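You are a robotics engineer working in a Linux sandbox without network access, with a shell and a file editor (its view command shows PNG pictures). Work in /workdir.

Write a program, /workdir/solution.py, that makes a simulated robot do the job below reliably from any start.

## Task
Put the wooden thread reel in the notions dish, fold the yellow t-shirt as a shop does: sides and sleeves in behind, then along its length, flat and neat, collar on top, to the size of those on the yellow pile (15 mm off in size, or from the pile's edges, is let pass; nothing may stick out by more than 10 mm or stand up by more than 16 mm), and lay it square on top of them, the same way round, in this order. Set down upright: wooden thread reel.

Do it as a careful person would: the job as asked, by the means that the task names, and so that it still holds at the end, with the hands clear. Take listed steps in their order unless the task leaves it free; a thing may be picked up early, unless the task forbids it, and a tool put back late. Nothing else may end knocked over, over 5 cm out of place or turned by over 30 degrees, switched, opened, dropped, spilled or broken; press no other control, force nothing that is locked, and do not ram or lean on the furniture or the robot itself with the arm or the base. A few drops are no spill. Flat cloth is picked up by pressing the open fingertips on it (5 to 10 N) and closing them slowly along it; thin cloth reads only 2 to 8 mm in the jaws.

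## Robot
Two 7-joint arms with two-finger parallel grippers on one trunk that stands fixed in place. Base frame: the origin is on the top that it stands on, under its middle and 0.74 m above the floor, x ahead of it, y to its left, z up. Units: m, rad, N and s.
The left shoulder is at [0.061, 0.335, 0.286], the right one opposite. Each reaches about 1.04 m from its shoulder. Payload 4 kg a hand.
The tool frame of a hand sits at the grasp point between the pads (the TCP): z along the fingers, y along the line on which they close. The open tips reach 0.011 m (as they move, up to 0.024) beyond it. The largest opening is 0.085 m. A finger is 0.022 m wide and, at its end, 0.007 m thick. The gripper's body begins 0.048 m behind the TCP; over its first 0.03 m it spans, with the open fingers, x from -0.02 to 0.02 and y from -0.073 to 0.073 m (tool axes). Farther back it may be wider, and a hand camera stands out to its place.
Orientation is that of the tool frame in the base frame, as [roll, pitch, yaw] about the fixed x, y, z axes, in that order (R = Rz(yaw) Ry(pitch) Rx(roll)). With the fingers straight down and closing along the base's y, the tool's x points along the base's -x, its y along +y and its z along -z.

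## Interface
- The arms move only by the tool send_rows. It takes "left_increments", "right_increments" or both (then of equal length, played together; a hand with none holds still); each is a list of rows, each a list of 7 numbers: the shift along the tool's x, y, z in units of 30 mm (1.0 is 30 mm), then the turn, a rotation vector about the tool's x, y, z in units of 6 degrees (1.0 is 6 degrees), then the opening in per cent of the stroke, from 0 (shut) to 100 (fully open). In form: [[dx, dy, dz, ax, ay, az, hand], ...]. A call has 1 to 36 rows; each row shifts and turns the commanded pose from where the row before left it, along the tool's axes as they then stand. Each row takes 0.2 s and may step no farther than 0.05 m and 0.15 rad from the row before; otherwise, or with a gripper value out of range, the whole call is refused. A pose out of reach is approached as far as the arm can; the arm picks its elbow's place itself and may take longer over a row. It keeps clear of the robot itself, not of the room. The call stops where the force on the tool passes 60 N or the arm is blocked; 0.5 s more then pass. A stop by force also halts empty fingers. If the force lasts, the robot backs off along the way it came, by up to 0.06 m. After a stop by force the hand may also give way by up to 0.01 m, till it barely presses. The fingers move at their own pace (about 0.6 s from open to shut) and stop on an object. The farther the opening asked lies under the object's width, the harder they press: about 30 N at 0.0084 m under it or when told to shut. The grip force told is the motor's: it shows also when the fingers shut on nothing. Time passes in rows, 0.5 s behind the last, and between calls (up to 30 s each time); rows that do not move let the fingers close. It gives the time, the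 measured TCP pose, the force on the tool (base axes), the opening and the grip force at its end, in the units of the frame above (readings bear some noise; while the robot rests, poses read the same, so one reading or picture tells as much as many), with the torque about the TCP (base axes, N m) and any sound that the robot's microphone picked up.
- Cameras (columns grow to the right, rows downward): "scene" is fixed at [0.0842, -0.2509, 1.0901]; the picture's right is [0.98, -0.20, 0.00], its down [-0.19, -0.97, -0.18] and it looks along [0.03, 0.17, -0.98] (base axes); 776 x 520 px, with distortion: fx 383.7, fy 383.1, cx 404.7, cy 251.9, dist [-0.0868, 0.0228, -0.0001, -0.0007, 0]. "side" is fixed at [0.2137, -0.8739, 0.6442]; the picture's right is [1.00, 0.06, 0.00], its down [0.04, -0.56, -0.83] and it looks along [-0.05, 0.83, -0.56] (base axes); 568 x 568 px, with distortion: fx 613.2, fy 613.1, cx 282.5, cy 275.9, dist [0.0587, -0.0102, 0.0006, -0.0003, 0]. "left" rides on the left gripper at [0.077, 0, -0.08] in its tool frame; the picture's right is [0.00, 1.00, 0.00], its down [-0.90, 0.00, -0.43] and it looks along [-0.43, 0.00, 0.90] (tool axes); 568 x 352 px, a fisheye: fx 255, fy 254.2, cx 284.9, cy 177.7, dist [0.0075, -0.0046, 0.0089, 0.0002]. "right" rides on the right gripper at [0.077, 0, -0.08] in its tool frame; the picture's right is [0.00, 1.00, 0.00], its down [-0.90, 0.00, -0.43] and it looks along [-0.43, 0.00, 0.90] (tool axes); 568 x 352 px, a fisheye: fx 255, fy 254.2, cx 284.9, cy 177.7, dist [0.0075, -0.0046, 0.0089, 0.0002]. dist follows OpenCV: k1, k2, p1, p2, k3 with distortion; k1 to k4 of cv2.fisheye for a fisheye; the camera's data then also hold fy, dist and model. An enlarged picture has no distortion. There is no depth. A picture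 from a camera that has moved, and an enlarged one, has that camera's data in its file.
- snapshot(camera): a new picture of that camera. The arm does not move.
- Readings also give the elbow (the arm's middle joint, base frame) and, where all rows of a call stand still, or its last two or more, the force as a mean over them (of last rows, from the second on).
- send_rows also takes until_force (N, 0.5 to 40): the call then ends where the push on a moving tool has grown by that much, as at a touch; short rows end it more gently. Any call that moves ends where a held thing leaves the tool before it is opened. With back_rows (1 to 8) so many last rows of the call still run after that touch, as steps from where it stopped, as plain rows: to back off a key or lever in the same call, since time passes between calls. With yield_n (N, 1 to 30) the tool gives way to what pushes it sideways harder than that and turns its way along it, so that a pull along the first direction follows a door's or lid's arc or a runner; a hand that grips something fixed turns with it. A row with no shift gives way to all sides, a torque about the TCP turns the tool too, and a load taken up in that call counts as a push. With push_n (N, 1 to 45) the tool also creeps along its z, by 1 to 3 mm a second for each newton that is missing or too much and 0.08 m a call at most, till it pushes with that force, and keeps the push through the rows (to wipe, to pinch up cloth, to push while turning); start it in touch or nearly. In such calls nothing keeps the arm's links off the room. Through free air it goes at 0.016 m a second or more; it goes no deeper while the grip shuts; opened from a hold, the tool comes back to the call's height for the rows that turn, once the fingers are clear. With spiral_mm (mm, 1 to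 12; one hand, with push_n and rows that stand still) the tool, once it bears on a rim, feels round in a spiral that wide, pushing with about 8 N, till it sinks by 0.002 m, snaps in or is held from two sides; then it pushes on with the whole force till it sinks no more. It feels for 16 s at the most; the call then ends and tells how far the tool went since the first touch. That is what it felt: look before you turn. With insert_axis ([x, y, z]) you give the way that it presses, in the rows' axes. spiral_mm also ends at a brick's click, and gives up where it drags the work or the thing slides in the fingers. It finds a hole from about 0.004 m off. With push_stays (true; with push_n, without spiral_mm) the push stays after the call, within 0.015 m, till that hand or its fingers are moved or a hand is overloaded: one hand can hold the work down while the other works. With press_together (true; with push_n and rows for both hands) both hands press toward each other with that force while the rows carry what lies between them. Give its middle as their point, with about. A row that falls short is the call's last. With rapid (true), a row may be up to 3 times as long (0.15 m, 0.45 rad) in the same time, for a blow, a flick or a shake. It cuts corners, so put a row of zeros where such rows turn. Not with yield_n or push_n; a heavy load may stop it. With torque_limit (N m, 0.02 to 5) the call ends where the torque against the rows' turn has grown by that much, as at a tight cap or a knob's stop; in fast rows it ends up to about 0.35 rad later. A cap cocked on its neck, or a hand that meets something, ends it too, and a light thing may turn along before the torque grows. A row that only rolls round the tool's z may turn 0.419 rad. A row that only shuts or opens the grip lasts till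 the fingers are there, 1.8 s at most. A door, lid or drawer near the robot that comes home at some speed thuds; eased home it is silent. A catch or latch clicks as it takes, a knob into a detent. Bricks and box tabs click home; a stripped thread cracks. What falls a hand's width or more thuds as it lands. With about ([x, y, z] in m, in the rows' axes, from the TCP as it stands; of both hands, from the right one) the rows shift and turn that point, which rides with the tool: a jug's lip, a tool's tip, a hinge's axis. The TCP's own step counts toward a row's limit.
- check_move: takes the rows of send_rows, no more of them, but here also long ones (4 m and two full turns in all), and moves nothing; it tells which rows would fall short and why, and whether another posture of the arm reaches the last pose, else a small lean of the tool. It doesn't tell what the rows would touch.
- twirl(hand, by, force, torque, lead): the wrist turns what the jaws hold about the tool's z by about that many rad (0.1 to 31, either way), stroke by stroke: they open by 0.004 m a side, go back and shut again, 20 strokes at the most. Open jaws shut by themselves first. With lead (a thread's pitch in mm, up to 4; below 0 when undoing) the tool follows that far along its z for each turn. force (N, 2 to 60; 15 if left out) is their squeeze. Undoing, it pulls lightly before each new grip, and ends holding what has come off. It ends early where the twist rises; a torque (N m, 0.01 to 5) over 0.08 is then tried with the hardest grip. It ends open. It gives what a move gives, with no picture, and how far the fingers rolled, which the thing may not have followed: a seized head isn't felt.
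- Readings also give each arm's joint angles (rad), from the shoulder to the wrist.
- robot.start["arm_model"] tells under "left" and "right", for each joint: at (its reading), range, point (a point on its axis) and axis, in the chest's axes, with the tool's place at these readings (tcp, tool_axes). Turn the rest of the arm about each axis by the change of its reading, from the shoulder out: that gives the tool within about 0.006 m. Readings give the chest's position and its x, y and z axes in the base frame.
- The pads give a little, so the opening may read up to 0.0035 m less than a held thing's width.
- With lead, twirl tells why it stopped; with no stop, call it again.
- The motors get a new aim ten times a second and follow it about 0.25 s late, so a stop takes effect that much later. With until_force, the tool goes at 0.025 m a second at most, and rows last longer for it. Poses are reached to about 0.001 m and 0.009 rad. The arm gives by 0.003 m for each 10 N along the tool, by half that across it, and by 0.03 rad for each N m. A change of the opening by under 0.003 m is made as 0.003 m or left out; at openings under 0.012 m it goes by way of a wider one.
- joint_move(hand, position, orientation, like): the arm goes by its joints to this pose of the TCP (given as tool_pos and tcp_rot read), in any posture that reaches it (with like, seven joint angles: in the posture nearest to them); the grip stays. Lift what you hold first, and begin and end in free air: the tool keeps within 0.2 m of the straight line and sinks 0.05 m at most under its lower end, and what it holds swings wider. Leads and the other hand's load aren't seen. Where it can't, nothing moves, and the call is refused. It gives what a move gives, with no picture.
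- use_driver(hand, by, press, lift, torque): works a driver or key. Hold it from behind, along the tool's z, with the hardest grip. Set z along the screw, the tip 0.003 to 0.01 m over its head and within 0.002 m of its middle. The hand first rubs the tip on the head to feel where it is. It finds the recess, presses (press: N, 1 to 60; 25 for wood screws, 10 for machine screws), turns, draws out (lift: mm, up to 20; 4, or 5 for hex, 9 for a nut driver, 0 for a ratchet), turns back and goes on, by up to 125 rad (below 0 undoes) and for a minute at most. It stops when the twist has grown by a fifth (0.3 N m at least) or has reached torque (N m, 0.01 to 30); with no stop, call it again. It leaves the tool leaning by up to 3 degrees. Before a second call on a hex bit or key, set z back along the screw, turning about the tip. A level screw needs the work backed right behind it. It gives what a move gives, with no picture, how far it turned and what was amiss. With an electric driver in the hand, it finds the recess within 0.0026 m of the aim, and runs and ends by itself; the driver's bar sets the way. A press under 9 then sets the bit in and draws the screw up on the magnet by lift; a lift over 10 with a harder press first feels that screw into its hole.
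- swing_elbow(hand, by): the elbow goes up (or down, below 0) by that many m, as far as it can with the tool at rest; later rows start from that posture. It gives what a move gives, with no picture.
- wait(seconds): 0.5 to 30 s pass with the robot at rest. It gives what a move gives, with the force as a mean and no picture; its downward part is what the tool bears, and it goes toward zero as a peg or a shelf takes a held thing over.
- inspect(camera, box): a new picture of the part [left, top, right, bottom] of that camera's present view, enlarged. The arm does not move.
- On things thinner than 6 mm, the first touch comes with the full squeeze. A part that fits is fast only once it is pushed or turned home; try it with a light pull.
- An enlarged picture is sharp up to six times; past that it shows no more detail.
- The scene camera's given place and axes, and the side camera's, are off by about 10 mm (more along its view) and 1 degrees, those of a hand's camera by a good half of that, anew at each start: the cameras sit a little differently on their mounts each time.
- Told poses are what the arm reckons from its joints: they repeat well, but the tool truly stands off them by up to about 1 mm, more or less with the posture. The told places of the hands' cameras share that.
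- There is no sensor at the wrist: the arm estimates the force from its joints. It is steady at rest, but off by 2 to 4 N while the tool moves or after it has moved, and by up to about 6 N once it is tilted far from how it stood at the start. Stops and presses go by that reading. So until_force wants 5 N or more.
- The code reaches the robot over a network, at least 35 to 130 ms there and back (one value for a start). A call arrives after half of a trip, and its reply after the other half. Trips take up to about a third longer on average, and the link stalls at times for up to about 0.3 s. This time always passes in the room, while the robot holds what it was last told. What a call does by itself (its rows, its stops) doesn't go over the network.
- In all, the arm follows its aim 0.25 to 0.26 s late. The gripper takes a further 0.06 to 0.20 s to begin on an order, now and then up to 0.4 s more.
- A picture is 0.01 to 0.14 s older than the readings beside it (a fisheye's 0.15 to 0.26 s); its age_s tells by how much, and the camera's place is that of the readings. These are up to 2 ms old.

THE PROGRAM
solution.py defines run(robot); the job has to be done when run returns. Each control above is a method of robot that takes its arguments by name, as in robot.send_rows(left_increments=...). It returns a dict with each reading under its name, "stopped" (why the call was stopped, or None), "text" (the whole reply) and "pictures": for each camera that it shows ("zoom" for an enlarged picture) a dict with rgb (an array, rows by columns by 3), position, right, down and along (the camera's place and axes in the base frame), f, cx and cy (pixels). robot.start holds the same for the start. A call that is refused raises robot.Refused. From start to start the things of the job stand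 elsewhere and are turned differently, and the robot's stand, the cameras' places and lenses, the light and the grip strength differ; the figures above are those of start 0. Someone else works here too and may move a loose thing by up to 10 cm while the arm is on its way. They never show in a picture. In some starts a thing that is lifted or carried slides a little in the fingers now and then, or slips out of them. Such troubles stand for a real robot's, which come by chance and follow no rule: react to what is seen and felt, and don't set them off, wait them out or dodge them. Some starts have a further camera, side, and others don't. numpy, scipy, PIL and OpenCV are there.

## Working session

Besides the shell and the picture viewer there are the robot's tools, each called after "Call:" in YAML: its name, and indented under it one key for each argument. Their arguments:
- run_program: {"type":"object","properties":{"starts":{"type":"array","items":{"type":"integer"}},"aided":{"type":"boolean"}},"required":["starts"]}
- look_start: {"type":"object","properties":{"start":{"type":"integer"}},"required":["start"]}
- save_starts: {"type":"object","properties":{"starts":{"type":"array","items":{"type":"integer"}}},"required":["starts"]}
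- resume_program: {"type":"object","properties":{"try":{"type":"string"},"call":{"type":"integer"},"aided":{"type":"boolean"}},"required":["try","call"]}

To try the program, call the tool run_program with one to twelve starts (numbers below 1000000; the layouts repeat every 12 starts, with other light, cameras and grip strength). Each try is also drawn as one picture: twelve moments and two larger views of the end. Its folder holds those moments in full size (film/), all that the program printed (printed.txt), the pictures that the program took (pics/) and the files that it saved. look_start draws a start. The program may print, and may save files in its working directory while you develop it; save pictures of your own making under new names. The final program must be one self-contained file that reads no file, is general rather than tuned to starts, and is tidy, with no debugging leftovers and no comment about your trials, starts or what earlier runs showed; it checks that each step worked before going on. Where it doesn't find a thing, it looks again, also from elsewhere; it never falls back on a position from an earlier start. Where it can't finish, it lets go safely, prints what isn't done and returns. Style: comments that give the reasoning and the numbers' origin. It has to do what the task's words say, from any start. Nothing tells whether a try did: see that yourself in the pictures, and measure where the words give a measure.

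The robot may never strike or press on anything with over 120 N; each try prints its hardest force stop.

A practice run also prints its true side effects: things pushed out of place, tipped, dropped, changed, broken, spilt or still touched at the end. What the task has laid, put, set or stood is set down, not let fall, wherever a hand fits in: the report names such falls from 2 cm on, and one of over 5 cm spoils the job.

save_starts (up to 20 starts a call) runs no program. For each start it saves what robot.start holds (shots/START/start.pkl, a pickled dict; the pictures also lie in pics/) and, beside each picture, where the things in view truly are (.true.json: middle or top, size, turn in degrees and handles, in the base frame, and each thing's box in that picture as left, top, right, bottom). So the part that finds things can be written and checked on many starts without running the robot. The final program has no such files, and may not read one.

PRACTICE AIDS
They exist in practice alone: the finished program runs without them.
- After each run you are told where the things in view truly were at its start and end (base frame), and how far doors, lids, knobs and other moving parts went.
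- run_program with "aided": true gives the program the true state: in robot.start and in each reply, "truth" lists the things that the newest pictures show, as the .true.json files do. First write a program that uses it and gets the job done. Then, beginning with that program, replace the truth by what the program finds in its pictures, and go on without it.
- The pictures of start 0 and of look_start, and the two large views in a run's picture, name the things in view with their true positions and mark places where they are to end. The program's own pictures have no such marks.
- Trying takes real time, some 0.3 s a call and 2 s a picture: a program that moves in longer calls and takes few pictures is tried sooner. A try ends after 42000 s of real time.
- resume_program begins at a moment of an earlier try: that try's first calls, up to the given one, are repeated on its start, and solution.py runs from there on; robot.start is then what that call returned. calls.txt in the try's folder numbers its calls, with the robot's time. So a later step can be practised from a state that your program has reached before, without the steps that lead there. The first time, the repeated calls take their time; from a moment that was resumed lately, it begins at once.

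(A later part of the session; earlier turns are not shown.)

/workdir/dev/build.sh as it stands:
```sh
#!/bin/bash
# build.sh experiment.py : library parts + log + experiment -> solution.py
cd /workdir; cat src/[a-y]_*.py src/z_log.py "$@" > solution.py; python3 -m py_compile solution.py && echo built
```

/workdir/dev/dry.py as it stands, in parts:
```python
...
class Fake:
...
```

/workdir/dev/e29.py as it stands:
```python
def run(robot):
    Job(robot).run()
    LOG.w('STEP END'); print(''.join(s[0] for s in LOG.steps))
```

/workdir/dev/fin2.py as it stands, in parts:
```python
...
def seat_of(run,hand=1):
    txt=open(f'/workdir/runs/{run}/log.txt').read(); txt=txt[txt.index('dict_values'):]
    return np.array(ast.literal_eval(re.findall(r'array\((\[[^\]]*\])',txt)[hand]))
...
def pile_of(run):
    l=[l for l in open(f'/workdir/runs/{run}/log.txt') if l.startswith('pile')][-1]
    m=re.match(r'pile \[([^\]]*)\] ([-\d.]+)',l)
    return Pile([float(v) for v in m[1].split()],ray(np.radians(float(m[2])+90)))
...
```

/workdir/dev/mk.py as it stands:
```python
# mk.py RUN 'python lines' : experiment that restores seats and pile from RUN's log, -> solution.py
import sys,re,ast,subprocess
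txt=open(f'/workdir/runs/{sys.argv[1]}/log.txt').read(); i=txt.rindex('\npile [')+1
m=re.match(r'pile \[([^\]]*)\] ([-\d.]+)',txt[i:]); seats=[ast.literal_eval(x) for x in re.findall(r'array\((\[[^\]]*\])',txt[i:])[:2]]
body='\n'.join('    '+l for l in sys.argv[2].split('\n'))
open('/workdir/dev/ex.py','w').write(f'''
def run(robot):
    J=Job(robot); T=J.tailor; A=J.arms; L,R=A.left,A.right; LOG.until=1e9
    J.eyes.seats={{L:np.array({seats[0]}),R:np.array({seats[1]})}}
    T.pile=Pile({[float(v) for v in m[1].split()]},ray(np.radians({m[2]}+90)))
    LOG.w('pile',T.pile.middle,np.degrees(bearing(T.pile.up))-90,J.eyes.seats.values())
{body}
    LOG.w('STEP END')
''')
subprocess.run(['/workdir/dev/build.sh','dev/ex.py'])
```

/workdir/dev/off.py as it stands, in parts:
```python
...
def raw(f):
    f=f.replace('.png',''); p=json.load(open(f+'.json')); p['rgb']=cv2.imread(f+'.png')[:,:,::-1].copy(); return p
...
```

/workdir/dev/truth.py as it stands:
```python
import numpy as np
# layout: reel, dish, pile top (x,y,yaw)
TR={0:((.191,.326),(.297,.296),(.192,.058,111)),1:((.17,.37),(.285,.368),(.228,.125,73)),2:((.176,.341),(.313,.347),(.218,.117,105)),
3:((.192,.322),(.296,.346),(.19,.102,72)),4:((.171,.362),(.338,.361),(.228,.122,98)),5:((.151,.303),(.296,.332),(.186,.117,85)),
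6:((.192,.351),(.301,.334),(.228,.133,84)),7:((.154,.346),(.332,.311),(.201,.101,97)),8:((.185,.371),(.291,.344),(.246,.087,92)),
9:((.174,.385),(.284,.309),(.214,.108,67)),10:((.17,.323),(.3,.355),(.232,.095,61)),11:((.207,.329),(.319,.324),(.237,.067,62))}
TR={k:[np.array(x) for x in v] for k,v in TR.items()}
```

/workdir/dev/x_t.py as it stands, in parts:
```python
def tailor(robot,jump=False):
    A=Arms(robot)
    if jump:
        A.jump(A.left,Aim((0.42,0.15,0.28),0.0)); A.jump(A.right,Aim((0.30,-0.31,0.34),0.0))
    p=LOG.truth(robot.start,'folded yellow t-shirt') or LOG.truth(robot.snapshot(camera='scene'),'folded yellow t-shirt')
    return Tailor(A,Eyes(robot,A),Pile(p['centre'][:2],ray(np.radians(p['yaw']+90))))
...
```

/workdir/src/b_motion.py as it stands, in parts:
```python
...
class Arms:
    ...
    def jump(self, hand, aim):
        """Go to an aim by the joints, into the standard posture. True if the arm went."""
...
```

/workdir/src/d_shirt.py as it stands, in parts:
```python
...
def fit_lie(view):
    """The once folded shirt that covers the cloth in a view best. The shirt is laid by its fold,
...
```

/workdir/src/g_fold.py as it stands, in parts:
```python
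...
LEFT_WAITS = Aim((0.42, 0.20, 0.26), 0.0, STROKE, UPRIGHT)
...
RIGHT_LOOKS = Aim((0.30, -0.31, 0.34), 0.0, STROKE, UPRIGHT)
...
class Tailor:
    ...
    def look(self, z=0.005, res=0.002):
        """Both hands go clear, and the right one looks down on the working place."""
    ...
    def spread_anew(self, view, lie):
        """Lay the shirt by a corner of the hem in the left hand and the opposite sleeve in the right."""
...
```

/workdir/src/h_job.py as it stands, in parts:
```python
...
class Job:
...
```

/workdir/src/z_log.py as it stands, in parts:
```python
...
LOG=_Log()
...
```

```bash
cd /workdir; cat src/c_vision.py src/d_shirt.py; for s in 41 46 45 36; do echo == $s; grep -n "STEP\|^lie" runs/042_start$s/log.txt | head -24 | cut -c1-160; done; head -5 runs/042_start41/calls.txt
```

```text
# --------------------------------------------------------------------------------------------
# Seeing
# --------------------------------------------------------------------------------------------

class Picture:
    """A camera's picture with its geometry. `seat` is how the camera truly sits on its mount:
    a shift and a turn along its own axes."""

    def __init__(self, data, seat=(0, 0, 0, 0, 0, 0)):
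        self.data, self.rgb = data, np.ascontiguousarray(data["rgb"])
        told = np.array([data["right"], data["down"], data["along"]], float)
        self.place = data["position"] + np.array(seat[:3]) @ told
        self.axes = Rotation.from_rotvec(seat[3:]).as_matrix().T @ told
        self.focal = np.array([data["f"], data.get("fy", data["f"])], float)
        self.centre = np.array([data["cx"], data["cy"]], float)
        self.dist, self.fisheye = data.get("dist"), data.get("model") == "fisheye"

    def project(self, points):
        c = (np.asarray(points, float) - self.place) @ self.axes.T
        xy = c[..., :2] / np.maximum(c[..., 2:], 1e-4)
        if self.dist is not None:
            k, r2 = self.dist, (xy ** 2).sum(-1, keepdims=True)
            if self.fisheye:
                r = np.sqrt(r2) + 1e-12
                t = np.arctan(r)
                t2 = t * t
                xy = xy * t * (1 + t2 * (k[0] + t2 * (k[1] + t2 * (k[2] + t2 * k[3])))) / r
            else:
                r2 = np.minimum(r2, 3.0)
                tangential = np.array([k[3], k[2]])
                xy = xy * (1 + r2 * (k[0] + r2 * (k[1] + r2 * k[4])) + 2 * (xy @ tangential)[..., None]) + r2 * tangential
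        return xy * self.focal + self.centre

    def rays(self, pixels):
        xy = (np.asarray(pixels, float).reshape(-1, 1, 2) - self.centre) / self.focal
        if self.dist is not None:
            undo = cv2.fisheye.undistortPoints if self.fisheye else cv2.undistortPoints
            xy = undo(xy, np.eye(3), np.array(self.dist, float))
        d = np.column_stack([xy.reshape(-1, 2), np.ones(len(xy))]) @ self.axes
        return d / np.linalg.norm(d, axis=1, keepdims=True)

    def on_level(self, pixels, z):
        d = self.rays(pixels)
        return (self.place + d * ((z - self.place[2]) / d[:, 2:]))[:, :2]


class Plan:
    """A picture laid out on a level plane: rows run along x, columns along y."""

    def __init__(self, picture, low, high, z, res):
        self.low, self.res, self.z, self.picture = np.array(low, float), res, z, picture
        self.x, self.y = np.meshgrid(np.arange(low[0], high[0], res), np.arange(low[1], high[1], res), indexing="ij")
        self.map = picture.project(np.stack([self.x, self.y, np.full_like(self.x, z)], -1)).astype(np.float32)
        self.rgb = self.warp(picture.rgb)

    def warp(self, image):
        return cv2.remap(image, self.map[..., 0], self.map[..., 1], cv2.INTER_LINEAR)

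    def points(self, mask):
        return np.column_stack([self.x[mask], self.y[mask]])

    def pixel(self, xy):
        """Column and row of base points."""
        return ((np.asarray(xy)[..., :2] - self.low) / self.res)[..., ::-1]

    def sample(self, layer, xy):
        return cv2.remap(layer.astype(np.float32), self.pixel(xy).astype(np.float32)[None], None, cv2.INTER_LINEAR)[0]


def yellowness(rgb):
    """log(green / blue): it hardly changes with shade. Wood gives 0.3 to 0.45, the cloth twice that."""
    smooth = cv2.GaussianBlur(rgb.astype(np.float32), (0, 0), 0.7)
    return np.log((smooth[..., 1] + 6) / (smooth[..., 2] + 6))


def cloth_level(plan):
    """The yellowness half way between the table's and the cloth's in this picture."""
    values = yellowness(plan.rgb)[(plan.x > 0.06) & (plan.x < 0.40) & (plan.rgb[..., 0] > 70)]
    values = values[values > 0.15]
    level = 0.58
    for _ in range(4):
        wood, cloth = values[values < level], values[values >= level]
        if min(len(wood), len(cloth)) < 200:
            break
        level = (np.median(wood) + np.median(cloth)) / 2
    return level


def filled(mask):
    outlines, _ = cv2.findContours(mask.astype(np.uint8), cv2.RETR_EXTERNAL, cv2.CHAIN_APPROX_NONE)
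    return cv2.drawContours(np.zeros(mask.shape, np.uint8), outlines, -1, 1, -1) > 0


def largest(mask):
    count, labels, stats, _ = cv2.connectedComponentsWithStats(mask.astype(np.uint8))
    return labels == 1 + np.argmax(stats[1:, 4]) if count > 1 else np.zeros(mask.shape, bool)


def blobs(mask, least, most):
    count, labels, stats, _ = cv2.connectedComponentsWithStats(mask.astype(np.uint8))
    return [labels == i for i in range(1, count) if least < stats[i, 4] < most]


def disc(radius):
    return cv2.getStructuringElement(cv2.MORPH_ELLIPSE, (2 * radius + 1, 2 * radius + 1))


def blurred(image, sigma):
    return cv2.GaussianBlur(image.astype(np.float32), (0, 0), sigma)


def relief(pictures, low, high, levels, res):
    """The heights of what lies in several pictures: for each place, the level at which their
    grain agrees best. Also where it agrees well enough to be believed."""
    costs = []
    for z in levels:
        grains = []
        for picture in pictures:
            light = np.log(Plan(picture, low, high, z, res).rgb[..., :2].mean(2) + 5)
            grain = blurred(light, 0.8) - blurred(light, 3)
            grains.append(grain / np.sqrt(blurred(grain ** 2, 3) + 0.004 ** 2))
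        costs.append(blurred(np.var(grains, 0), 4))
    best = np.clip(np.argmin(costs, 0), 1, len(levels) - 2)
    below, least, above = (np.take_along_axis(np.array(costs), (best + d)[None], 0)[0] for d in (-1, 0, 1))
    between = np.clip((below - above) / (2 * (below + above - 2 * least) + 1e-9), -1, 1)
    heights = (levels[best] + between * (levels[1] - levels[0])).astype(np.float32)
    sure = least < 0.45 * np.median(costs, 0)
    # A false height stands alone, or at a step; cloth rises smoothly.
    smooth = cv2.morphologyEx(heights, cv2.MORPH_GRADIENT, disc(2)) < 0.007
    return heights, cv2.morphologyEx((sure & smooth).astype(np.uint8), cv2.MORPH_OPEN, disc(4)) > 0


def find_seat(shots):
    """How a hand's camera sits on its mount: the seat under which the table's grain, seen with the
    hand turned different ways, falls into one place. Solved from coarse grain to fine."""
    low, high, res = (0.0, -0.35), (0.40, 0.41), 0.002
    spread = np.array([0.005] * 3 + [0.009] * 3)        # the stated error of a hand's camera
    plans = [Plan(Picture(shot), low, high, 0.0, res) for shot in shots]
    grid = np.stack([plans[0].x, plans[0].y, 0 * plans[0].x], -1)[::2, ::2].reshape(-1, 3)
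    woods, drifts = [], []
    for plan in plans:
        tint = plan.warp(yellowness(plan.picture.rgb))
        wood = (tint > 0.2) & (tint < cloth_level(plan)) & (plan.rgb[..., 0] > 60)
        woods.append(cv2.erode(wood.astype(np.uint8), disc(4)).astype(np.float32))
        moved = [plan.picture.on_level(Picture(plan.picture.data, step).project(grid), 0.0) for step in np.diag(spread) * 0.1]
        drifts.append(np.stack([plan.pixel(m) - plan.pixel(grid) for m in moved], -1) * 10)
    seat = np.zeros(6)
    for sigma in (3.5, 2.0, 1.0):
        layers = []
        for plan, wood in zip(plans, woods):
            light = np.log(plan.rgb.mean(2) + 5) * wood
            fine, coarse = (blurred(light, s) / (blurred(wood, s) + 1e-4) for s in (sigma, 3 * sigma))
            grain = (fine - coarse) * wood
            grain /= np.sqrt(blurred(grain ** 2, 6 * sigma) / (blurred(wood, 6 * sigma) + 1e-4) + 0.003 ** 2)
            layers.append(np.dstack([grain, *np.gradient(grain)[::-1], cv2.erode(wood, disc(2))]))
        for _ in range(12):
            seen = []
            for layer, drift in zip(layers, drifts):
                where = (plans[0].pixel(grid) + drift @ seat).astype(np.float32)
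                sample = cv2.remap(layer, where[None], None, cv2.INTER_LINEAR)[0]
                seen.append((sample[:, 0], (sample[:, 1:3, None] * drift).sum(1), sample[:, 3] > 0.99))
            normal, pull = 30 * np.eye(6), 30 * seat
            for (a, slope_a, valid_a), (b, slope_b, valid_b) in combinations(seen, 2):
                valid = valid_a & valid_b
                miss, slope = (a - b)[valid], (slope_a - slope_b)[valid]
                weighted = slope.T / (1 + (miss / 0.7) ** 2)
                normal, pull = normal + weighted @ slope, pull + weighted @ miss
            seat = seat - 1.5 * np.linalg.solve(normal, pull)      # noise in the slopes shortens the steps
    return seat * spread


# --------------------------------------------------------------------------------------------
# The shirt's shape
# --------------------------------------------------------------------------------------------

# Half the outline of the shirt when it lies open (m): across from its middle, and up from the
# top of the collar. Neck, collar's end, shoulder, the sleeve's two corners, armpit, hem.
HALF_SHIRT = np.array([(0.0, -0.018), (0.03, -0.014), (0.052, 0.0), (0.127, -0.042), (0.228, -0.105),
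                       (0.187, -0.175), (0.140, -0.160), (0.137, -0.390)])
SHIRT = np.vstack([HALF_SHIRT, HALF_SHIRT[:0:-1] * [-1, 1]])
SHIRT_MIDDLE = np.array([0.0, -0.19])


def outside_by(polygon, points):
    """The distance of points from a polygon's outline, below zero inside."""
    a, edge = polygon, np.roll(polygon, -1, 0) - polygon
    d = points[:, None] - a
    f = np.clip((d * edge).sum(-1) / (edge ** 2).sum(-1), 0, 1)
    distance = np.linalg.norm(d - f[..., None] * edge, axis=-1).min(1)
    spans = (d[..., 1] >= 0) != (d[..., 1] >= edge[:, 1])
    crossed = spans & ((d[..., 0] * edge[:, 1] - d[..., 1] * edge[:, 0]) * edge[:, 1] < 0)
    return np.where(crossed.sum(1) % 2 == 1, -distance, distance)


class Lie:
    """How the shirt lies, if it is open but for one straight fold: the place of the collar's top,
    the bearing from hem to collar, and the fold's line (its inward normal and offset)."""

    def __init__(self, values):
        self.values = np.array(values, float)
        self.origin, self.up = self.values[:2], ray(self.values[2])
        self.across = -left_of(self.up)
        self.normal, self.offset = ray(self.values[3]), self.values[4]
        self.match = 0.0

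    def spread(self, own):
        """Where points of the shirt would lie without the fold."""
        return self.origin + np.asarray(own, float) @ np.array([self.across, self.up])

    def own(self, points):
        return (points - self.origin) @ np.array([self.across, self.up]).T

    def depth(self, points):
        return points @ self.normal - self.offset

    def mirrored(self, points):
        return points - 2 * self.depth(points)[..., None] * self.normal

    def place(self, own):
        points = self.spread(own)
        return np.where(self.depth(points)[..., None] < 0, self.mirrored(points), points)

    def pointer(self, own, way):
        """Where a point of the shirt lies, and where a way from it points."""
        point, ahead = self.place([own, np.add(own, np.multiply(way, 0.002))])
        return point, unit(ahead - point)

    def layers(self, points):
        """How far points lie outside the open part and outside the part folded over."""
        return outside_by(SHIRT, self.own(points)), outside_by(SHIRT, self.own(self.mirrored(points)))

    def outside(self, points):
        return np.maximum(np.minimum(*self.layers(points)), -self.depth(points))


def rough_lies(points, normal, offset):
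    """The best pose on a 6 mm raster for a given fold line, by trying every turn and shift."""
    res, wide, deep = 0.006, 160, 84
    along = -left_of(normal)
    start = points.mean(0) @ along - wide / 2 * res
    cells = np.floor(np.column_stack([points @ along - start, points @ normal - offset]) / res).astype(int)
    seen = np.zeros((deep, wide), np.float32)
    seen[np.clip(cells[:, 1], 0, deep - 1), np.clip(cells[:, 0], 0, wide - 1)] = 1
    spectrum, area, best = np.fft.rfft(seen), seen.sum(), []
    for turn in np.radians(np.arange(0, 360, 6)):
        up = ray(turn)
        corners = (SHIRT - SHIRT_MIDDLE) @ np.array([-left_of(up), up]) / res + [wide / 2 - 0.5, deep + 41.5]
        shape = cv2.fillPoly(np.zeros((2 * deep + 42, wide), np.uint8), [np.round(corners * 16).astype(np.int32)], 1, shift=4)
        shape = cv2.erode(shape, np.ones((2, 2), np.uint8)) > 0      # fillPoly draws half a cell too wide
        depths = np.arange(0, 42, 2)
        folded = np.array([shape[deep + 42 - k:2 * deep + 42 - k] | shape[42 - k:deep + 42 - k][::-1] for k in depths], np.float32)
        common = np.fft.irfft((np.conj(np.fft.rfft(folded)) * spectrum).sum(1), wide)
        match = common / (area + folded.sum((1, 2))[:, None] - common)
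        k, shift = np.unravel_index(match.argmax(), match.shape)
        middle = along * (start + (shift + wide / 2) % wide * res) + normal * (offset + depths[k] * res)
        up = along * up[0] + normal * up[1]
        best.append((match.max(), [*(middle - up * SHIRT_MIDDLE[1]), bearing(up), bearing(normal), offset]))
    peaks = [b for i, b in enumerate(best) if b[0] >= max(best[i - 1][0], best[(i + 1) % len(best)][0])]
    return sorted(peaks, key=lambda b: -b[0])[:3]


def fit_lie(view):
    """The once folded shirt that covers the cloth in a view best. The shirt is laid by its fold,
    so that is the long side of the outline which faces the robot, taken with and without its sag."""
    guesses, hull = [], cv2.convexHull(view.cloth.astype(np.float32))
    for sag in (0.008, 0.03):
        corners = cv2.approxPolyDP(hull, sag, True)[:, 0].astype(float)
        sides = np.roll(corners, -1, 0) - corners
        i = sides[:, 1].argmin()
        normal = left_of(unit(sides[i]))
        guesses += rough_lies(view.cloth, normal, np.percentile(view.cloth @ normal, 1))
    lies = []
    for _, guess in sorted(guesses, key=lambda g: -g[0])[:4]:
        lie = Lie(least_squares(lambda v: Lie(v).outside(view.outline), guess, loss="soft_l1", f_scale=0.003,
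                                x_scale=[1, 1, 5, 5, 1], max_nfev=30).x)
        lie.match = view.overlap(lie.outside)
        lies.append(lie)
    return max(lies, key=lambda lie: lie.match)
== 41
72:lie 0.027124 0.0 None
73:STEP heap
91:lie 0.025252 0.0 None
92:STEP heap
107:lie 0.041291999999999995 0.001548 None
108:STEP trail
126:STEP across
152:lie 0.08206 0.0 (np.float64(0.9309473684210526), array([-0.012, -0.275,  2.802, -0.212,  0.17 ]))
153:STEP diagonal
178:lie 0.079292 0.0 (np.float64(0.927007299270073), array([ 0.526, -0.326, -0.275, -0.275,  0.221]))
179:STEP vapex
190:STEP across
222:lie 0.0731 0.00014 (np.float64(0.9196261682242991), array([ 0.274, -0.178,  0.858, -0.173,  0.159]))
223:STEP Vknown
237:STEP across
268:lie 0.06362 0.0 (np.float64(0.8313194780086999), array([ 0.252, -0.428, -0.93 , -0.205,  0.16 ]))
269:STEP Vknown
289:STEP across
320:lie 0.087184 0.0 (np.float64(0.9295546558704454), array([-0.009, -0.287,  2.983, -0.126,  0.141]))
321:STEP diagonal
347:lie 0.07071999999999999 0.0 (np.float64(0.9154658981748319), array([ 0.243, -0.486, -1.062, -0.266,  0.187]))
348:STEP side
377:lie 0.06602 0.001992 (np.float64(0.7070247933884297), array([-0.008, -0.378, -2.824,  0.285,  0.005]))
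378:STEP vapex
== 46
72:lie 0.028832 0.0 None
73:STEP heap
88:lie 0.037348 0.0 None
89:STEP trail
98:STEP across
126:lie 0.043944 0.0 None
127:STEP vapex
138:STEP across
169:lie 0.076448 0.0 (np.float64(0.9316964285714285), array([-0.042, -0.291,  2.98 , -0.196,  0.156]))
170:STEP diagonal
195:lie 0.064512 0.0 (np.float64(0.8680177953534355), array([ 0.255, -0.53 , -0.855, -0.016,  0.105]))
196:STEP side
227:lie 0.087864 0.001972 (np.float64(0.872110365398956), array([ 0.242, -0.479, -1.333,  0.228,  0.03 ]))
228:STEP crease
254:lie 0.09181199999999999 0.0 (np.float64(0.9701781564678543), array([ 0.215, -0.47 , -1.403,  0.197,  0.037]))
255:STEP far
272:STEP length
345:STEP pile
455:STEP OFF
476:lie 0.03354 0.0 None
477:STEP heap
492:lie 0.033111999999999996 0.000204 None
493:STEP trail
502:STEP across
== 45
72:lie 0.027795999999999998 0.0 None
73:STEP heap
97:lie 0.035944 0.0 None
98:STEP trail
107:STEP across
136:lie 0.06949999999999999 0.0 (np.float64(0.7934293429342935), array([-0.033, -0.281,  2.911, -0.214,  0.2  ]))
137:STEP vapex
151:STEP across
186:lie 0.08045999999999999 0.0 (np.float64(0.9239036973344797), array([-0.029, -0.316,  3.076, -0.113,  0.139]))
187:STEP diagonal
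212:lie 0.046259999999999996 0.0 None
213:STEP vapex
224:STEP across
255:lie 0.08466399999999999 0.0 (np.float64(0.9455611390284757), array([-0.024, -0.386, -3.152, -0.051,  0.115]))
256:STEP diagonal
280:lie 0.06298 0.0 (np.float64(0.8223300970873786), array([ 0.264, -0.547, -0.802,  0.006,  0.095]))
281:STEP side
312:lie 0.08810799999999999 0.001908 (np.float64(0.8820684523809523), array([ 0.23 , -0.475, -1.391,  0.229,  0.028]))
313:STEP crease
335:lie 0.092468 0.0 (np.float64(0.9643814630409805), array([ 0.214, -0.473, -1.438,  0.18 ,  0.046]))
336:STEP crease
358:lie 0.09233999999999999 0.000696 (np.float64(0.9694272445820433), array([ 0.204, -0.472, -1.438,  0.172,  0.042]))
359:STEP crease
381:lie 0.091204 0.0 (np.float64(0.9629629629629629), array([ 0.21 , -0.473, -1.428,  0.184,  0.044]))
== 36
72:lie 0.026128 0.0 None
73:STEP heap
88:lie 0.021424 0.0 None
89:STEP heap
104:lie 0.034679999999999996 0.0 None
105:STEP heap
120:lie 0.032203999999999997 0.0 None
121:STEP heap
136:lie 0.037059999999999996 0.0 None
137:STEP trail
146:STEP across
172:lie 0.081408 0.0 (np.float64(0.9173344580345846), array([-0.024, -0.35 ,  3.016, -0.164,  0.158]))
173:STEP diagonal
198:lie 0.0635 0.0 (np.float64(0.8381642512077294), array([ 0.261, -0.534, -0.846, -0.086,  0.128]))
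199:STEP Vknown
210:STEP across
244:lie 0.077568 0.0 (np.float64(0.9443447037701975), array([-0.035, -0.26 ,  2.834, -0.163,  0.148]))
245:STEP diagonal
272:lie 0.063496 0.0 (np.float64(0.8539215686274509), array([ 0.249, -0.554, -0.826, -0.083,  0.121]))
273:STEP Vknown
284:STEP across
315:lie 0.083156 0.0 (np.float64(0.9421868454126519), array([-0.009, -0.258,  2.872, -0.206,  0.162]))
316:STEP diagonal
341:lie 0.065648 0.0 (np.float64(0.8859259259259259), array([ 0.232, -0.447, -1.084, -0.251,  0.172]))
1 9.3 s joint_move
2 17.0 s joint_move
3 18.2 s wait
4 18.4 s snapshot
5 22.2 s send_rows
```

```bash
cd /workdir; for s in 41 46 45 36; do echo == $s; awk '/^\[/{t=$1} /STEP diagonal/{print t}' runs/042_start$s/log.txt | tr -d '[' | while read t; do echo -n "t=$t: "; awk -v t=$t '$2>=t-0.05 && $2<=t+1.5 {printf "%s %s %s | ", $1,$2,$4}' runs/042_start$s/calls.txt; echo; done; done; sed -n 140,154p runs/042_start41/log.txt | cut -c1-200; cat dev/dry.py | head -80; cat dev/t11.py
```

```text
== 41
t=195.6: 93 195.6 send_rows | 94 196.8 wait | 95 196.9 snapshot | 
t=387.2: 171 387.2 joint_move | 172 388.4 wait | 173 388.6 snapshot | 
t=500.5: 219 500.5 send_rows | 220 501.7 wait | 221 501.8 snapshot | 
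== 46
t=201.0: 102 201.0 joint_move | 103 202.1 wait | 104 202.2 snapshot | 
== 45
t=215.7: 107 215.7 joint_move | 108 216.8 wait | 109 216.9 snapshot | 
t=290.0: 139 290.0 joint_move | 140 291.1 wait | 141 291.2 snapshot | 
== 36
t=221.3: 107 221.3 send_rows | 108 222.4 wait | 109 222.4 snapshot | 
t=301.0: 140 301.0 joint_move | 141 302.1 wait | 142 302.2 snapshot | 
t=381.9: 173 381.9 joint_move | 174 383.1 wait | 175 383.1 snapshot | 
t=685.5: 306 685.5 joint_move | 307 686.6 wait | 308 686.6 snapshot | 
t=895.2: 398 895.2 joint_move | 399 896.3 wait | 400 896.3 snapshot | 
t=995.3: 442 995.3 send_rows | 443 996.4 wait | 444 996.5 snapshot | 
    R [0.471, -0.595, 0.302] F[-0.4, 3.8, -0.8] gap 3.9 gf 8.0 q[-0.26, 0.47, 0.52, 1.31, -0.23, 1.43, -0.8]
span 0.44029625254962684
[188.2 r1046] go 14 rows {} arrived=True 
    L [0.165, -0.128, 0.053] F[-1.1, -0.1, -0.2] gap 3.1 gf 41.1 q[1.15, 0.73, -0.3, 1.74, 0.31, 0.71, -0.04]
    R [0.106, -0.572, 0.053] F[-0.3, 1.2, 0.1] gap 3.9 gf 8.0 q[-1.19, 0.44, 0.27, 2.47, -0.42, 0.3, 0.27]
[190.8 r1101] go 6 rows {} arrived=True 
    L [0.153, -0.128, 0.112] F[0.2, 1.1, 2.0] gap 34.7 gf 0.1 q[1.14, 0.63, -0.34, 1.71, 0.26, 0.85, -0.03]
    R [0.095, -0.572, 0.113] F[-0.3, -1.0, 0.7] gap 35.3 gf 0.1 q[-1.04, 0.22, 0.46, 2.44, -0.21, 0.51, 0.11]
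[195.6 r1194] go 21 rows {} arrived=True 
    L [0.42, 0.2, 0.283] F[-1.4, 1.5, 0.7] gap 85.1 gf 0.2 q[0.43, 0.21, 0.11, 1.7, -0.02, 1.23, -0.32]
    R [0.301, -0.311, 0.364] F[-1.3, 0.0, -0.5] gap 85.1 gf 0.0 q[-0.25, -0.17, -0.25, 1.82, -0.04, 1.49, 0.0]
    T [[0.302, -0.54, 0.009], [0.4, -0.274, 0.012], [0.171, -0.107, 0.008], [0.115, -0.508, 0.001]] neck [0.186, -0.312, 0.006] open 0.7 top 0.037 [[0.083, -0.515, 0.004], [0.302, -0.54, 0.009], [0.4,
lie 0.08206 0.0 (np.float64(0.9309473684210526), array([-0.012, -0.275,  2.802, -0.212,  0.17 ]))
STEP diagonal
[202.4 r1310] go 17 rows {} arrived=True 
"""Dry run of solution.py against a fake robot: ideal motion, fixed pictures. Catches coding errors and row limits."""
import sys,pickle,numpy as np,os,importlib.util,json,tempfile
sys.path.insert(0,'/workdir/dev')
from cam import load
from scipy.spatial.transform import Rotation as Rot
class Fake:
    class Refused(Exception): pass
    def __init__(s,start=0,pic='/workdir/runs/004_start0/pics/006_left'):
        s.start=pickle.load(open(f'/workdir/shots/{start}/start.pkl','rb')); s.r=dict(s.start); s.pic=load(pic)
        s.start['truth']=s.r['truth']=json.load(open(f'/workdir/shots/{start}/pics/000_scene.true.json'))['things']
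    def send_rows(s,left_increments=None,right_increments=None,**k):
        s.r=dict(s.r)
        for h,rows in (('left',left_increments),('right',right_increments)):
            if not rows: continue
            json.dumps(rows); assert len(rows)<=36
            p=np.array(s.r[h+'_tool_pos']); R=Rot.from_euler('xyz',s.r[h+'_tcp_rot'])
            for r in rows:
                r=np.array(r); assert np.linalg.norm(r[:3])*0.03<=(0.15 if k.get('rapid') else 0.05) and np.linalg.norm(r[3:6])*np.radians(6)<=0.15 and 0<=r[6]<=100,r
                p=p+R.apply(r[:3]*0.03); R=R*Rot.from_rotvec(r[3:6]*np.radians(6))
            s.r[h+'_tool_pos']=p.tolist(); s.r[h+'_tcp_rot']=R.as_euler('xyz').tolist(); s.r[h+'_finger_gap']=max(r[6]*0.00085,0.004); n=len(rows)
        s.r['clock']+=n*0.2+0.6; return s.r
    def joint_move(s,hand,position,orientation,like):
        json.dumps([position,orientation,like]); s.r=dict(s.r); s.r[hand+'_tool_pos']=position; s.r[hand+'_tcp_rot']=orientation; s.r[hand+'_joint angles']=like; return s.r
    def snapshot(s,camera): return {**s.r,'pictures':{camera:s.pic}}
    def inspect(s,camera,box): return {**s.r,'pictures':{'zoom':s.pic}}
    def wait(s,seconds): return s.r
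if __name__=='__main__':
    spec=importlib.util.spec_from_file_location('sol','/workdir/solution.py'); m=importlib.util.module_from_spec(spec); spec.loader.exec_module(m)
    os.chdir(tempfile.mkdtemp()); m.run(Fake(*([0,sys.argv[1]] if len(sys.argv)>1 else []))); os.system("grep '^\\[' log.txt | cut -c1-80")
exec(open('/workdir/dev/fin2.py').read().split("if __na"+"me__=='__main__':\n  ims")[0])
import tempfile,itertools
sys.path.insert(0,'/workdir/dev'); from dry import Fake
Fake.check_move=lambda s,**k:{'text':'every row is in reach'}
os.chdir(tempfile.mkdtemp())
run='041_start26'; F=[x[0] for x in looks(run)]; pile=pile_of(run)
def job(fs):
    r=Fake(pic=F[0][:-4] if F[0].endswith('.png') else F[0]); it=itertools.cycle([raw(f) for f in fs]); r.snapshot=lambda camera:{**r.r,'pictures':{camera:next(it)}}
    J=Job(r); J.arms.jump(J.arms.left,LEFT_WAITS); J.arms.jump(J.arms.right,RIGHT_LOOKS); J.tailor.pile=pile; J.eyes.seats[J.arms.right]=seat_of(run); return J
J=job(F[:1]); J.tailor.press_creases(); J.tailor.lay_on_pile(); print('pile ok')
J=job(F[1:4]); print(J.tailor.flatten()); J.tailor.take_off()
os.system("grep '^N\\|^size\\|^STEP\\|^flaps' log.txt | cut -c1-200")
```

```bash
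cd /workdir; ls runs/042_start41/pics | sed -n 1,40p | tr '\n' ' '; cat dev/fin2.py | head -30
```

```text
000_left.json 000_left.png 000_right.json 000_right.png 000_scene.json 000_scene.png 000_side.json 000_side.png 006_left.json 006_left.png 010_left.json 010_left.png 014_left.json 014_left.png 017_left.json 017_left.png 021_left.json 021_left.png 024_left.json 024_left.png 033_left.json 033_left.png 040_left.json 040_left.png 045_right.json 045_right.png 049_right.json 049_right.png 052_right.json 052_right.png 056_right.json 056_right.png 060_right.json 060_right.png 063_right.json 063_right.png 068_right.json 068_right.png 081_right.json 081_right.png # fin2.py run... : per run: strip look, packet look, and the last survey's pictures, laid out in the pile's frame
exec(open('/workdir/dev/fits.py').read().split("if __na"+"me__")[0])
def seat_of(run,hand=1):
    txt=open(f'/workdir/runs/{run}/log.txt').read(); txt=txt[txt.index('dict_values'):]
    return np.array(ast.literal_eval(re.findall(r'array\((\[[^\]]*\])',txt)[hand]))
def surveys(run):
    """(index of picture) for each 'N ' line: the 3 pictures before it"""
    n=0; out=[]
    for l in open(f'/workdir/runs/{run}/log.txt'):
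        if l.startswith('    T ['): n+=1
        elif l.startswith(('N laid','N pats')): out.append((l[2:6],n))
        elif l.startswith('size'): out.append(('size',n))
    return out
def pile_of(run):
    l=[l for l in open(f'/workdir/runs/{run}/log.txt') if l.startswith('pile')][-1]
    m=re.match(r'pile \[([^\]]*)\] ([-\d.]+)',l)
    return Pile([float(v) for v in m[1].split()],ray(np.radians(float(m[2])+90)))
if __name__=='__main__':
  ims=[]
  for run in sys.argv[1:]:
    L=list(looks(run)); seat=seat_of(run); S=surveys(run)
    last=[n for t,n in S if t=='pats'][-1]; sizes=[n for t,n in S if t=='size' and n<last][-2:]
    g=np.arange(-0.14,0.14,0.00085); U,V=np.meshgrid(g,-g)
    for k,i in enumerate([sizes[0]-1,sizes[1]-1,last-3,last-2,last-1]):
        f,pile,t,op=L[i]; p=Picture(raw(f),seat); z=0.055
        if k<2:
            v=View(p,pile); c=v.cloth.mean(0); sc=1.5 if k==0 else 1
            P=c+np.dstack([-U,-V])*sc; z=0.012
        else: P=pile.place(np.dstack([U,V]))
        m=p.project(np.dstack([P,np.full_like(U,z)])).astype(np.float32)
```

```bash
cd /workdir; sed -n 1,25p dev/fits.py; ls runs/042_start41/pics | grep png | tr '\n' ' ' | cut -c1-900
cat > dev/t12.py <<'E'
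exec(open('/workdir/dev/fin2.py').read().split("if __na"+"me__=='__main__':\n  ims")[0])
import tempfile,itertools
sys.path.insert(0,'/workdir/dev'); from dry import Fake
Fake.check_move=lambda s,**k:{'text':'every row is in reach'}
os.chdir(tempfile.mkdtemp())
def job(run,fs):
    r=Fake(pic=fs[0]); it=itertools.cycle([raw(f+'.png') for f in fs]); r.snapshot=lambda camera:{**r.r,'pictures':{camera:next(it)}}
    J=Job(r); J.arms.jump(J.arms.left,LEFT_WAITS); J.arms.jump(J.arms.right,RIGHT_LOOKS); J.tailor.pile=pile_of(run); J.eyes.seats[J.arms.right]=seat_of(run); return J
for run,n in [a.split(':') for a in sys.argv[1:]]:
    J=job(run,[f'/workdir/runs/{run}/pics/{n}_right']); T=J.tailor
    v=T.look(); lie=fit_lie(v); print(lie.values,lie.match); LOG.lie=lie; T.spread_anew(v,lie)
os.system("cut -c1-150 log.txt")
E
```

```text
# fits.py TRY : fit_lie on all standard looks against truth
exec(open('/workdir/dev/off.py').read()); exec(open('/workdir/dev/truth.py').read())
import re,ast,pickle
def looks(run):
    s=int(run.split('start')[1])%12; pile=Pile(TR[s][2][:2],ray(np.radians(TR[s][2][2]+90)))
    T=[l for l in open(f'/workdir/runs/{run}/log.txt') if l.startswith('    T [')]
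    F=[f for f in pics(run) if 'zoom' not in f]
    for f,l in zip(F,T):
        c=ast.literal_eval(l[6:l.index(' neck')]); n=ast.literal_eval(l[l.index('neck')+5:l.index(' open')])
        yield f,pile,np.array(c+[n])[:,:2],float(l.split('open')[1].split()[0])
OWN=np.array([(0.137,-0.39),(-0.137,-0.39),(-0.228,-0.105),(0.228,-0.105),(0,-0.018)])
def err(lie,t): return min((np.linalg.norm(lie.place(OWN*[s,1])-t,axis=1) for s in (1,-1)),key=np.sum)
if __name__=='__main__':
  out=[]
  for r in sorted(glob.glob(f'/workdir/runs/{sys.argv[1]}_*')):
    run=r.split('/')[-1]
    for f,pile,t,op in looks(run):
        p=pic(f)
        if 'right' not in f or np.linalg.norm(p.place-(0.377,-0.31,0.44))>0.02: continue
        v=View(p,pile)
        if v.area<0.05 or (v.area<0.075 and op>0 and np.linalg.norm(t[0]-t[1])<0.12 and np.linalg.norm(t[2]-t[3])<0.15): continue
        lie=fit_lie(v); e=err(lie,t); d=np.abs(lie.outside(v.outline))
        out.append((lie.match,run[4:],f.split('/')[-1][:3],round(v.area,3),op,(e*1000).round().astype(int).tolist(),round(np.percentile(d,90)*1000),round(d.max()*1000),round(np.degrees(wrap(bearing(lie.up))))))
  for o in sorted(out): print(f'{o[0]:.3f}',*o[1:])
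000_left.png 000_right.png 000_scene.png 000_side.png 006_left.png 010_left.png 014_left.png 017_left.png 021_left.png 024_left.png 033_left.png 040_left.png 045_right.png 049_right.png 052_right.png 056_right.png 060_right.png 063_right.png 068_right.png 081_right.png 093_right.png 107_left.png 120_right.png 133_right.png 144_right.png 158_right.png 169_right.png 183_right.png 196_right.png 210_right.png 223_right.png 236_right.png 250_right.png 262_right.png 274_right.png 286_right.png 296_right.png 309_right.png 322_right.png 333_right.png 343_right.png 352_right.png 360_right.png 368_right.png 379_right.png 382_right.png 385_right.png 391_right.png 395_right.png 404_right.png 414_right.png 422_left.png 434_right.png 443_right.png 453_right.png 463_right.png 472_right.png 479_right.png 486_right.png 498_right.png 501_right.png 504_right.png 509_right.png 523_right.png 526_right.png 52
```

```bash
cd /workdir; cat dev/off.py | head -30; grep -c "    T \[" <(sed -n 1,152p runs/042_start41/log.txt); grep snapshot runs/042_start41/calls.txt | head -20 | awk '{printf "%s ",$1}'; echo; dev/build.sh dev/e29.py; python3 dev/t12.py 042_start41:120
```

```text
"""Offline access to the library parts."""
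import glob,json,sys,os
exec(''.join(open(f).read() for f in sorted(glob.glob('/workdir/src/[a-y]_*.py'))+['/workdir/src/z_log.py']))
def raw(f):
    f=f.replace('.png',''); p=json.load(open(f+'.json')); p['rgb']=cv2.imread(f+'.png')[:,:,::-1].copy(); return p
def pic(f): return Picture(raw(f))
def pics(run,cam='*'): return sorted(f for f in glob.glob(f'/workdir/runs/{run}/pics/*_{cam}.png') if '/000_' not in f)
def grid(plan,im,step=0.05):
    im=np.ascontiguousarray(im[::-1,::-1]); H,W=im.shape[:2]
    for x in np.arange(np.ceil(plan.x.min()/step),plan.x.max()/step)*step:
        for y in np.arange(np.ceil(plan.y.min()/step),plan.y.max()/step)*step:
            c,r=plan.pixel([x,y]); cv2.drawMarker(im,(int(round(W-1-c)),int(round(H-1-r))),(0,0,255),0,5,1)
            if abs(y-np.ceil(plan.y.min()/step)*step)<1e-6: cv2.putText(im,f'{x:.2f}',(W-32,int(H-1-r)),0,0.35,(0,0,255),1)
            if abs(x-np.ceil(plan.x.min()/step)*step)<1e-6: cv2.putText(im,f'{y:.2f}',(int(W-1-c)-15,H-3),0,0.35,(0,0,255),1)
    return im
def save(name,ims,cols=3):
    h=max(i.shape[0] for i in ims); w=max(i.shape[1] for i in ims)
    ims=[cv2.copyMakeBorder(np.ascontiguousarray(i),0,h-i.shape[0],0,w-i.shape[1],0) for i in ims]
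    ims+=[np.zeros_like(ims[0])]*(-len(ims)%cols)
    cv2.imwrite('/workdir/pics/'+name,np.vstack([np.hstack(ims[i:i+cols]) for i in range(0,len(ims),cols)])[:,:,::-1])
19
4 7 10 13 16 19 26 31 35 38 41 44 47 50 54 64 73 84 95 106 
built
[0.0 r0] jump 
    L [0.42, 0.2, 0.284] F[0.0, 0.0, 0.0] gap 85.1 gf 0.1 q[0.36, 0.21, 0.0, 1.7, 0.0, 1.23, -0.36]
[0.0 r0] jump 
    R [0.3, -0.31, 0.364] F[0.0, 0.0, 0.0] gap 85.1 gf 0.1 q[0.1, -0.17, 0.0, 1.83, 0.0, 1.48, -0.1]
[1.0 r0] go 2 rows {} arrived=True 
    L [0.42, 0.2, 0.284] F[0.0, 0.0, 0.0] gap 85.0 gf 0.1 q[0.36, 0.21, 0.0, 1.7, 0.0, 1.23, -0.36]
    R [0.3, -0.31, 0.364] F[0.0, 0.0, 0.0] gap 85.0 gf 0.1 q[0.1, -0.17, 0.0, 1.83, 0.0, 1.48, -0.1]
    T [[0.301, -0.241, 0.002], [0.281, -0.305, 0.002], [0.249, -0.35, 0.004], [0.218, -0.237, 0.001]] neck [0.234, -0.325, 0.027] open 0.22 top 0.093 
STEP Hem
[7.4 r1] go 29 rows {} arrived=True 
    L [0.383, -0.281, 0.021] F[0.0, 0.0, 0.0] gap 42.0 gf 0.1 q[0.36, 0.21, 0.0, 1.7, 0.0, 1.23, -0.36]
    R [0.294, -0.525, 0.021] F[0.0, 0.0, 0.0] gap 42.0 gf 0.1 q[0.1, -0.17, 0.0, 1.83, 0.0, 1.48, -0.1]
[9.2 r1] go 6 rows {} arrived=True 
    L [0.383, -0.281, 0.023] F[0.0, 0.0, 0.0] gap 4.0 gf 0.1 q[0.36, 0.21, 0.0, 1.7, 0.0, 1.23, -0.36]
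    R [0.294, -0.525, 0.023] F[0.0, 0.0, 0.0] gap 4.0 gf 0.1 q[0.1, -0.17, 0.0, 1.83, 0.0, 1.48, -0.1]
[13.8 r1] go 20 rows {} arrived=True 
    L [0.402, -0.499, 0.442] F[0.0, 0.0, 0.0] gap 4.0 gf 0.1 q[0.36, 0.21, 0.0, 1.7, 0.0, 1.23, -0.36]
    R [0.172, -0.53, 0.452] F[0.0, 0.0, 0.0] gap 4.0 gf 0.1 q[0.1, -0.17, 0.0, 1.83, 0.0, 1.48, -0.1]
[17.6 r1] go 16 rows {} arrived=True 
    L [0.384, -0.096, 0.036] F[0.0, 0.0, 0.0] gap 4.0 gf 0.1 q[0.36, 0.21, 0.0, 1.7, 0.0, 1.23, -0.36]
    R [0.144, -0.12, 0.035] F[0.0, 0.0, 0.0] gap 4.0 gf 0.1 q[0.1, -0.17, 0.0, 1.83, 0.0, 1.48, -0.1]
[19.4 r1] go 6 rows {} arrived=True 
    L [0.393, -0.082, 0.096] F[0.0, 0.0, 0.0] gap 30.0 gf 0.1 q[0.36, 0.21, 0.0, 1.7, 0.0, 1.23, -0.36]
    R [0.133, -0.108, 0.095] F[0.0, 0.0, 0.0] gap 30.0 gf 0.1 q[0.1, -0.17, 0.0, 1.83, 0.0, 1.48, -0.1]
[-0.01166346 -0.27453296  2.80225906 -0.21180638  0.17005723] 0.9309473684210526
```

```bash
cd /workdir; python3 dev/mk.py 042_start41 'LOG.zoom=True
v=T.look(); lie=fit_lie(v); LOG.lie=lie; T.spread_anew(v,lie)
LOG.until=A.reply["clock"]+60
try: T.make_strip(); T.look()
except GiveUp: T.look()'; grep -c "^pile" runs/042_start41/log.txt; tail -12 solution.py
```

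```text
built
3

def run(robot):
    J=Job(robot); T=J.tailor; A=J.arms; L,R=A.left,A.right; LOG.until=1e9
    J.eyes.seats={L:np.array([-0.00160332, -0.00285593, 0.00026132, -0.00691892, 0.00251783, 0.00082417]),R:np.array([-0.00075874, 0.00165183, -0.00248685, 0.00299337, -0.001858, -0.01018563])}
    T.pile=Pile([0.18651578, 0.11701345],ray(np.radians(85.08482496566052+90)))
    LOG.w('pile',T.pile.middle,np.degrees(bearing(T.pile.up))-90,J.eyes.seats.values())
    LOG.zoom=True
    v=T.look(); lie=fit_lie(v); LOG.lie=lie; T.spread_anew(v,lie)
    LOG.until=A.reply["clock"]+60
    try: T.make_strip(); T.look()
    except GiveUp: T.look()
    LOG.w('STEP END')
```

Call:
resume_program:
  try: "042_start41"
  call: 93
  aided: true

```text
start 41: the program ran to its end; ended at 296 s after 48 calls; force stops 0; side effects: none; picture: runs/043_start41/film.png
truly, at the start (base frame, m): wooden thread reel middle [0.151, 0.303, 0.025], turned 88.0 degrees; notions dish top [0.296, 0.332, 0.004], turned 80.0 degrees; yellow t-shirt middle [0.213, -0.28, 0.029], its own corners (two of the hem, then the upper outer ends) [[0.268, -0.249, 0.002], [0.257, -0.315, 0.002], [0.232, -0.364, 0.004], [0.185, -0.256, 0.001]], the middle of its top edge [0.213, -0.342, 0.027], 21% lying open; folded yellow t-shirt middle [0.186, 0.117, 0.03], turned 85.0 degrees; folded yellow t-shirt middle [0.193, 0.124, 0.01], turned 82.0 degrees
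truly, at the end (base frame, m): wooden thread reel middle [0.293, 0.33, 0.029], turned 106.0 degrees; notions dish top [0.296, 0.332, 0.004], turned 80.0 degrees; yellow t-shirt middle [0.302, -0.259, 0.007], its own corners (two of the hem, then the upper outer ends) [[0.288, -0.057, 0.007], [0.333, -0.072, 0.015], [0.265, -0.338, 0.022], [0.344, -0.362, 0.012]], the middle of its top edge [0.291, -0.437, 0.002], 54% lying open; notions dish middle [0.296, 0.332, 0.014], turned 80.0 degrees; folded yellow t-shirt middle [0.186, 0.117, 0.03], turned 85.0 degrees; folded yellow t-shirt middle [0.193, 0.124, 0.01], turned 82.0 degrees
truly, parts that move: red bobbins drawer slides from 0 (shut) to 129 (open) mm: 0 at the start, 0 to 0 on the way, 0 at the end; red thread drawer slides from 0 (shut) to 129 (open) mm: 0 at the start, 0 to 0 on the way, 0 at the end; red beads drawer slides from 0 (shut) to 129 (open) mm: 0 at the start, 0 to 0 on the way, 0 at the end; red buttons drawer slides from 0 (shut) to 129 (open) mm: 0 at the start, 0 to 0 on the way, 0 at the end; pink buttons drawer slides from 0 (shut) to 129 (open) mm: 0 at the start, 0 to 0 on the way, 0 at the end; dress form torso turns from 0 (shut) to 360 (open) degrees: -0 at the start, -0 to -0 on the way, -0 at the end
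```

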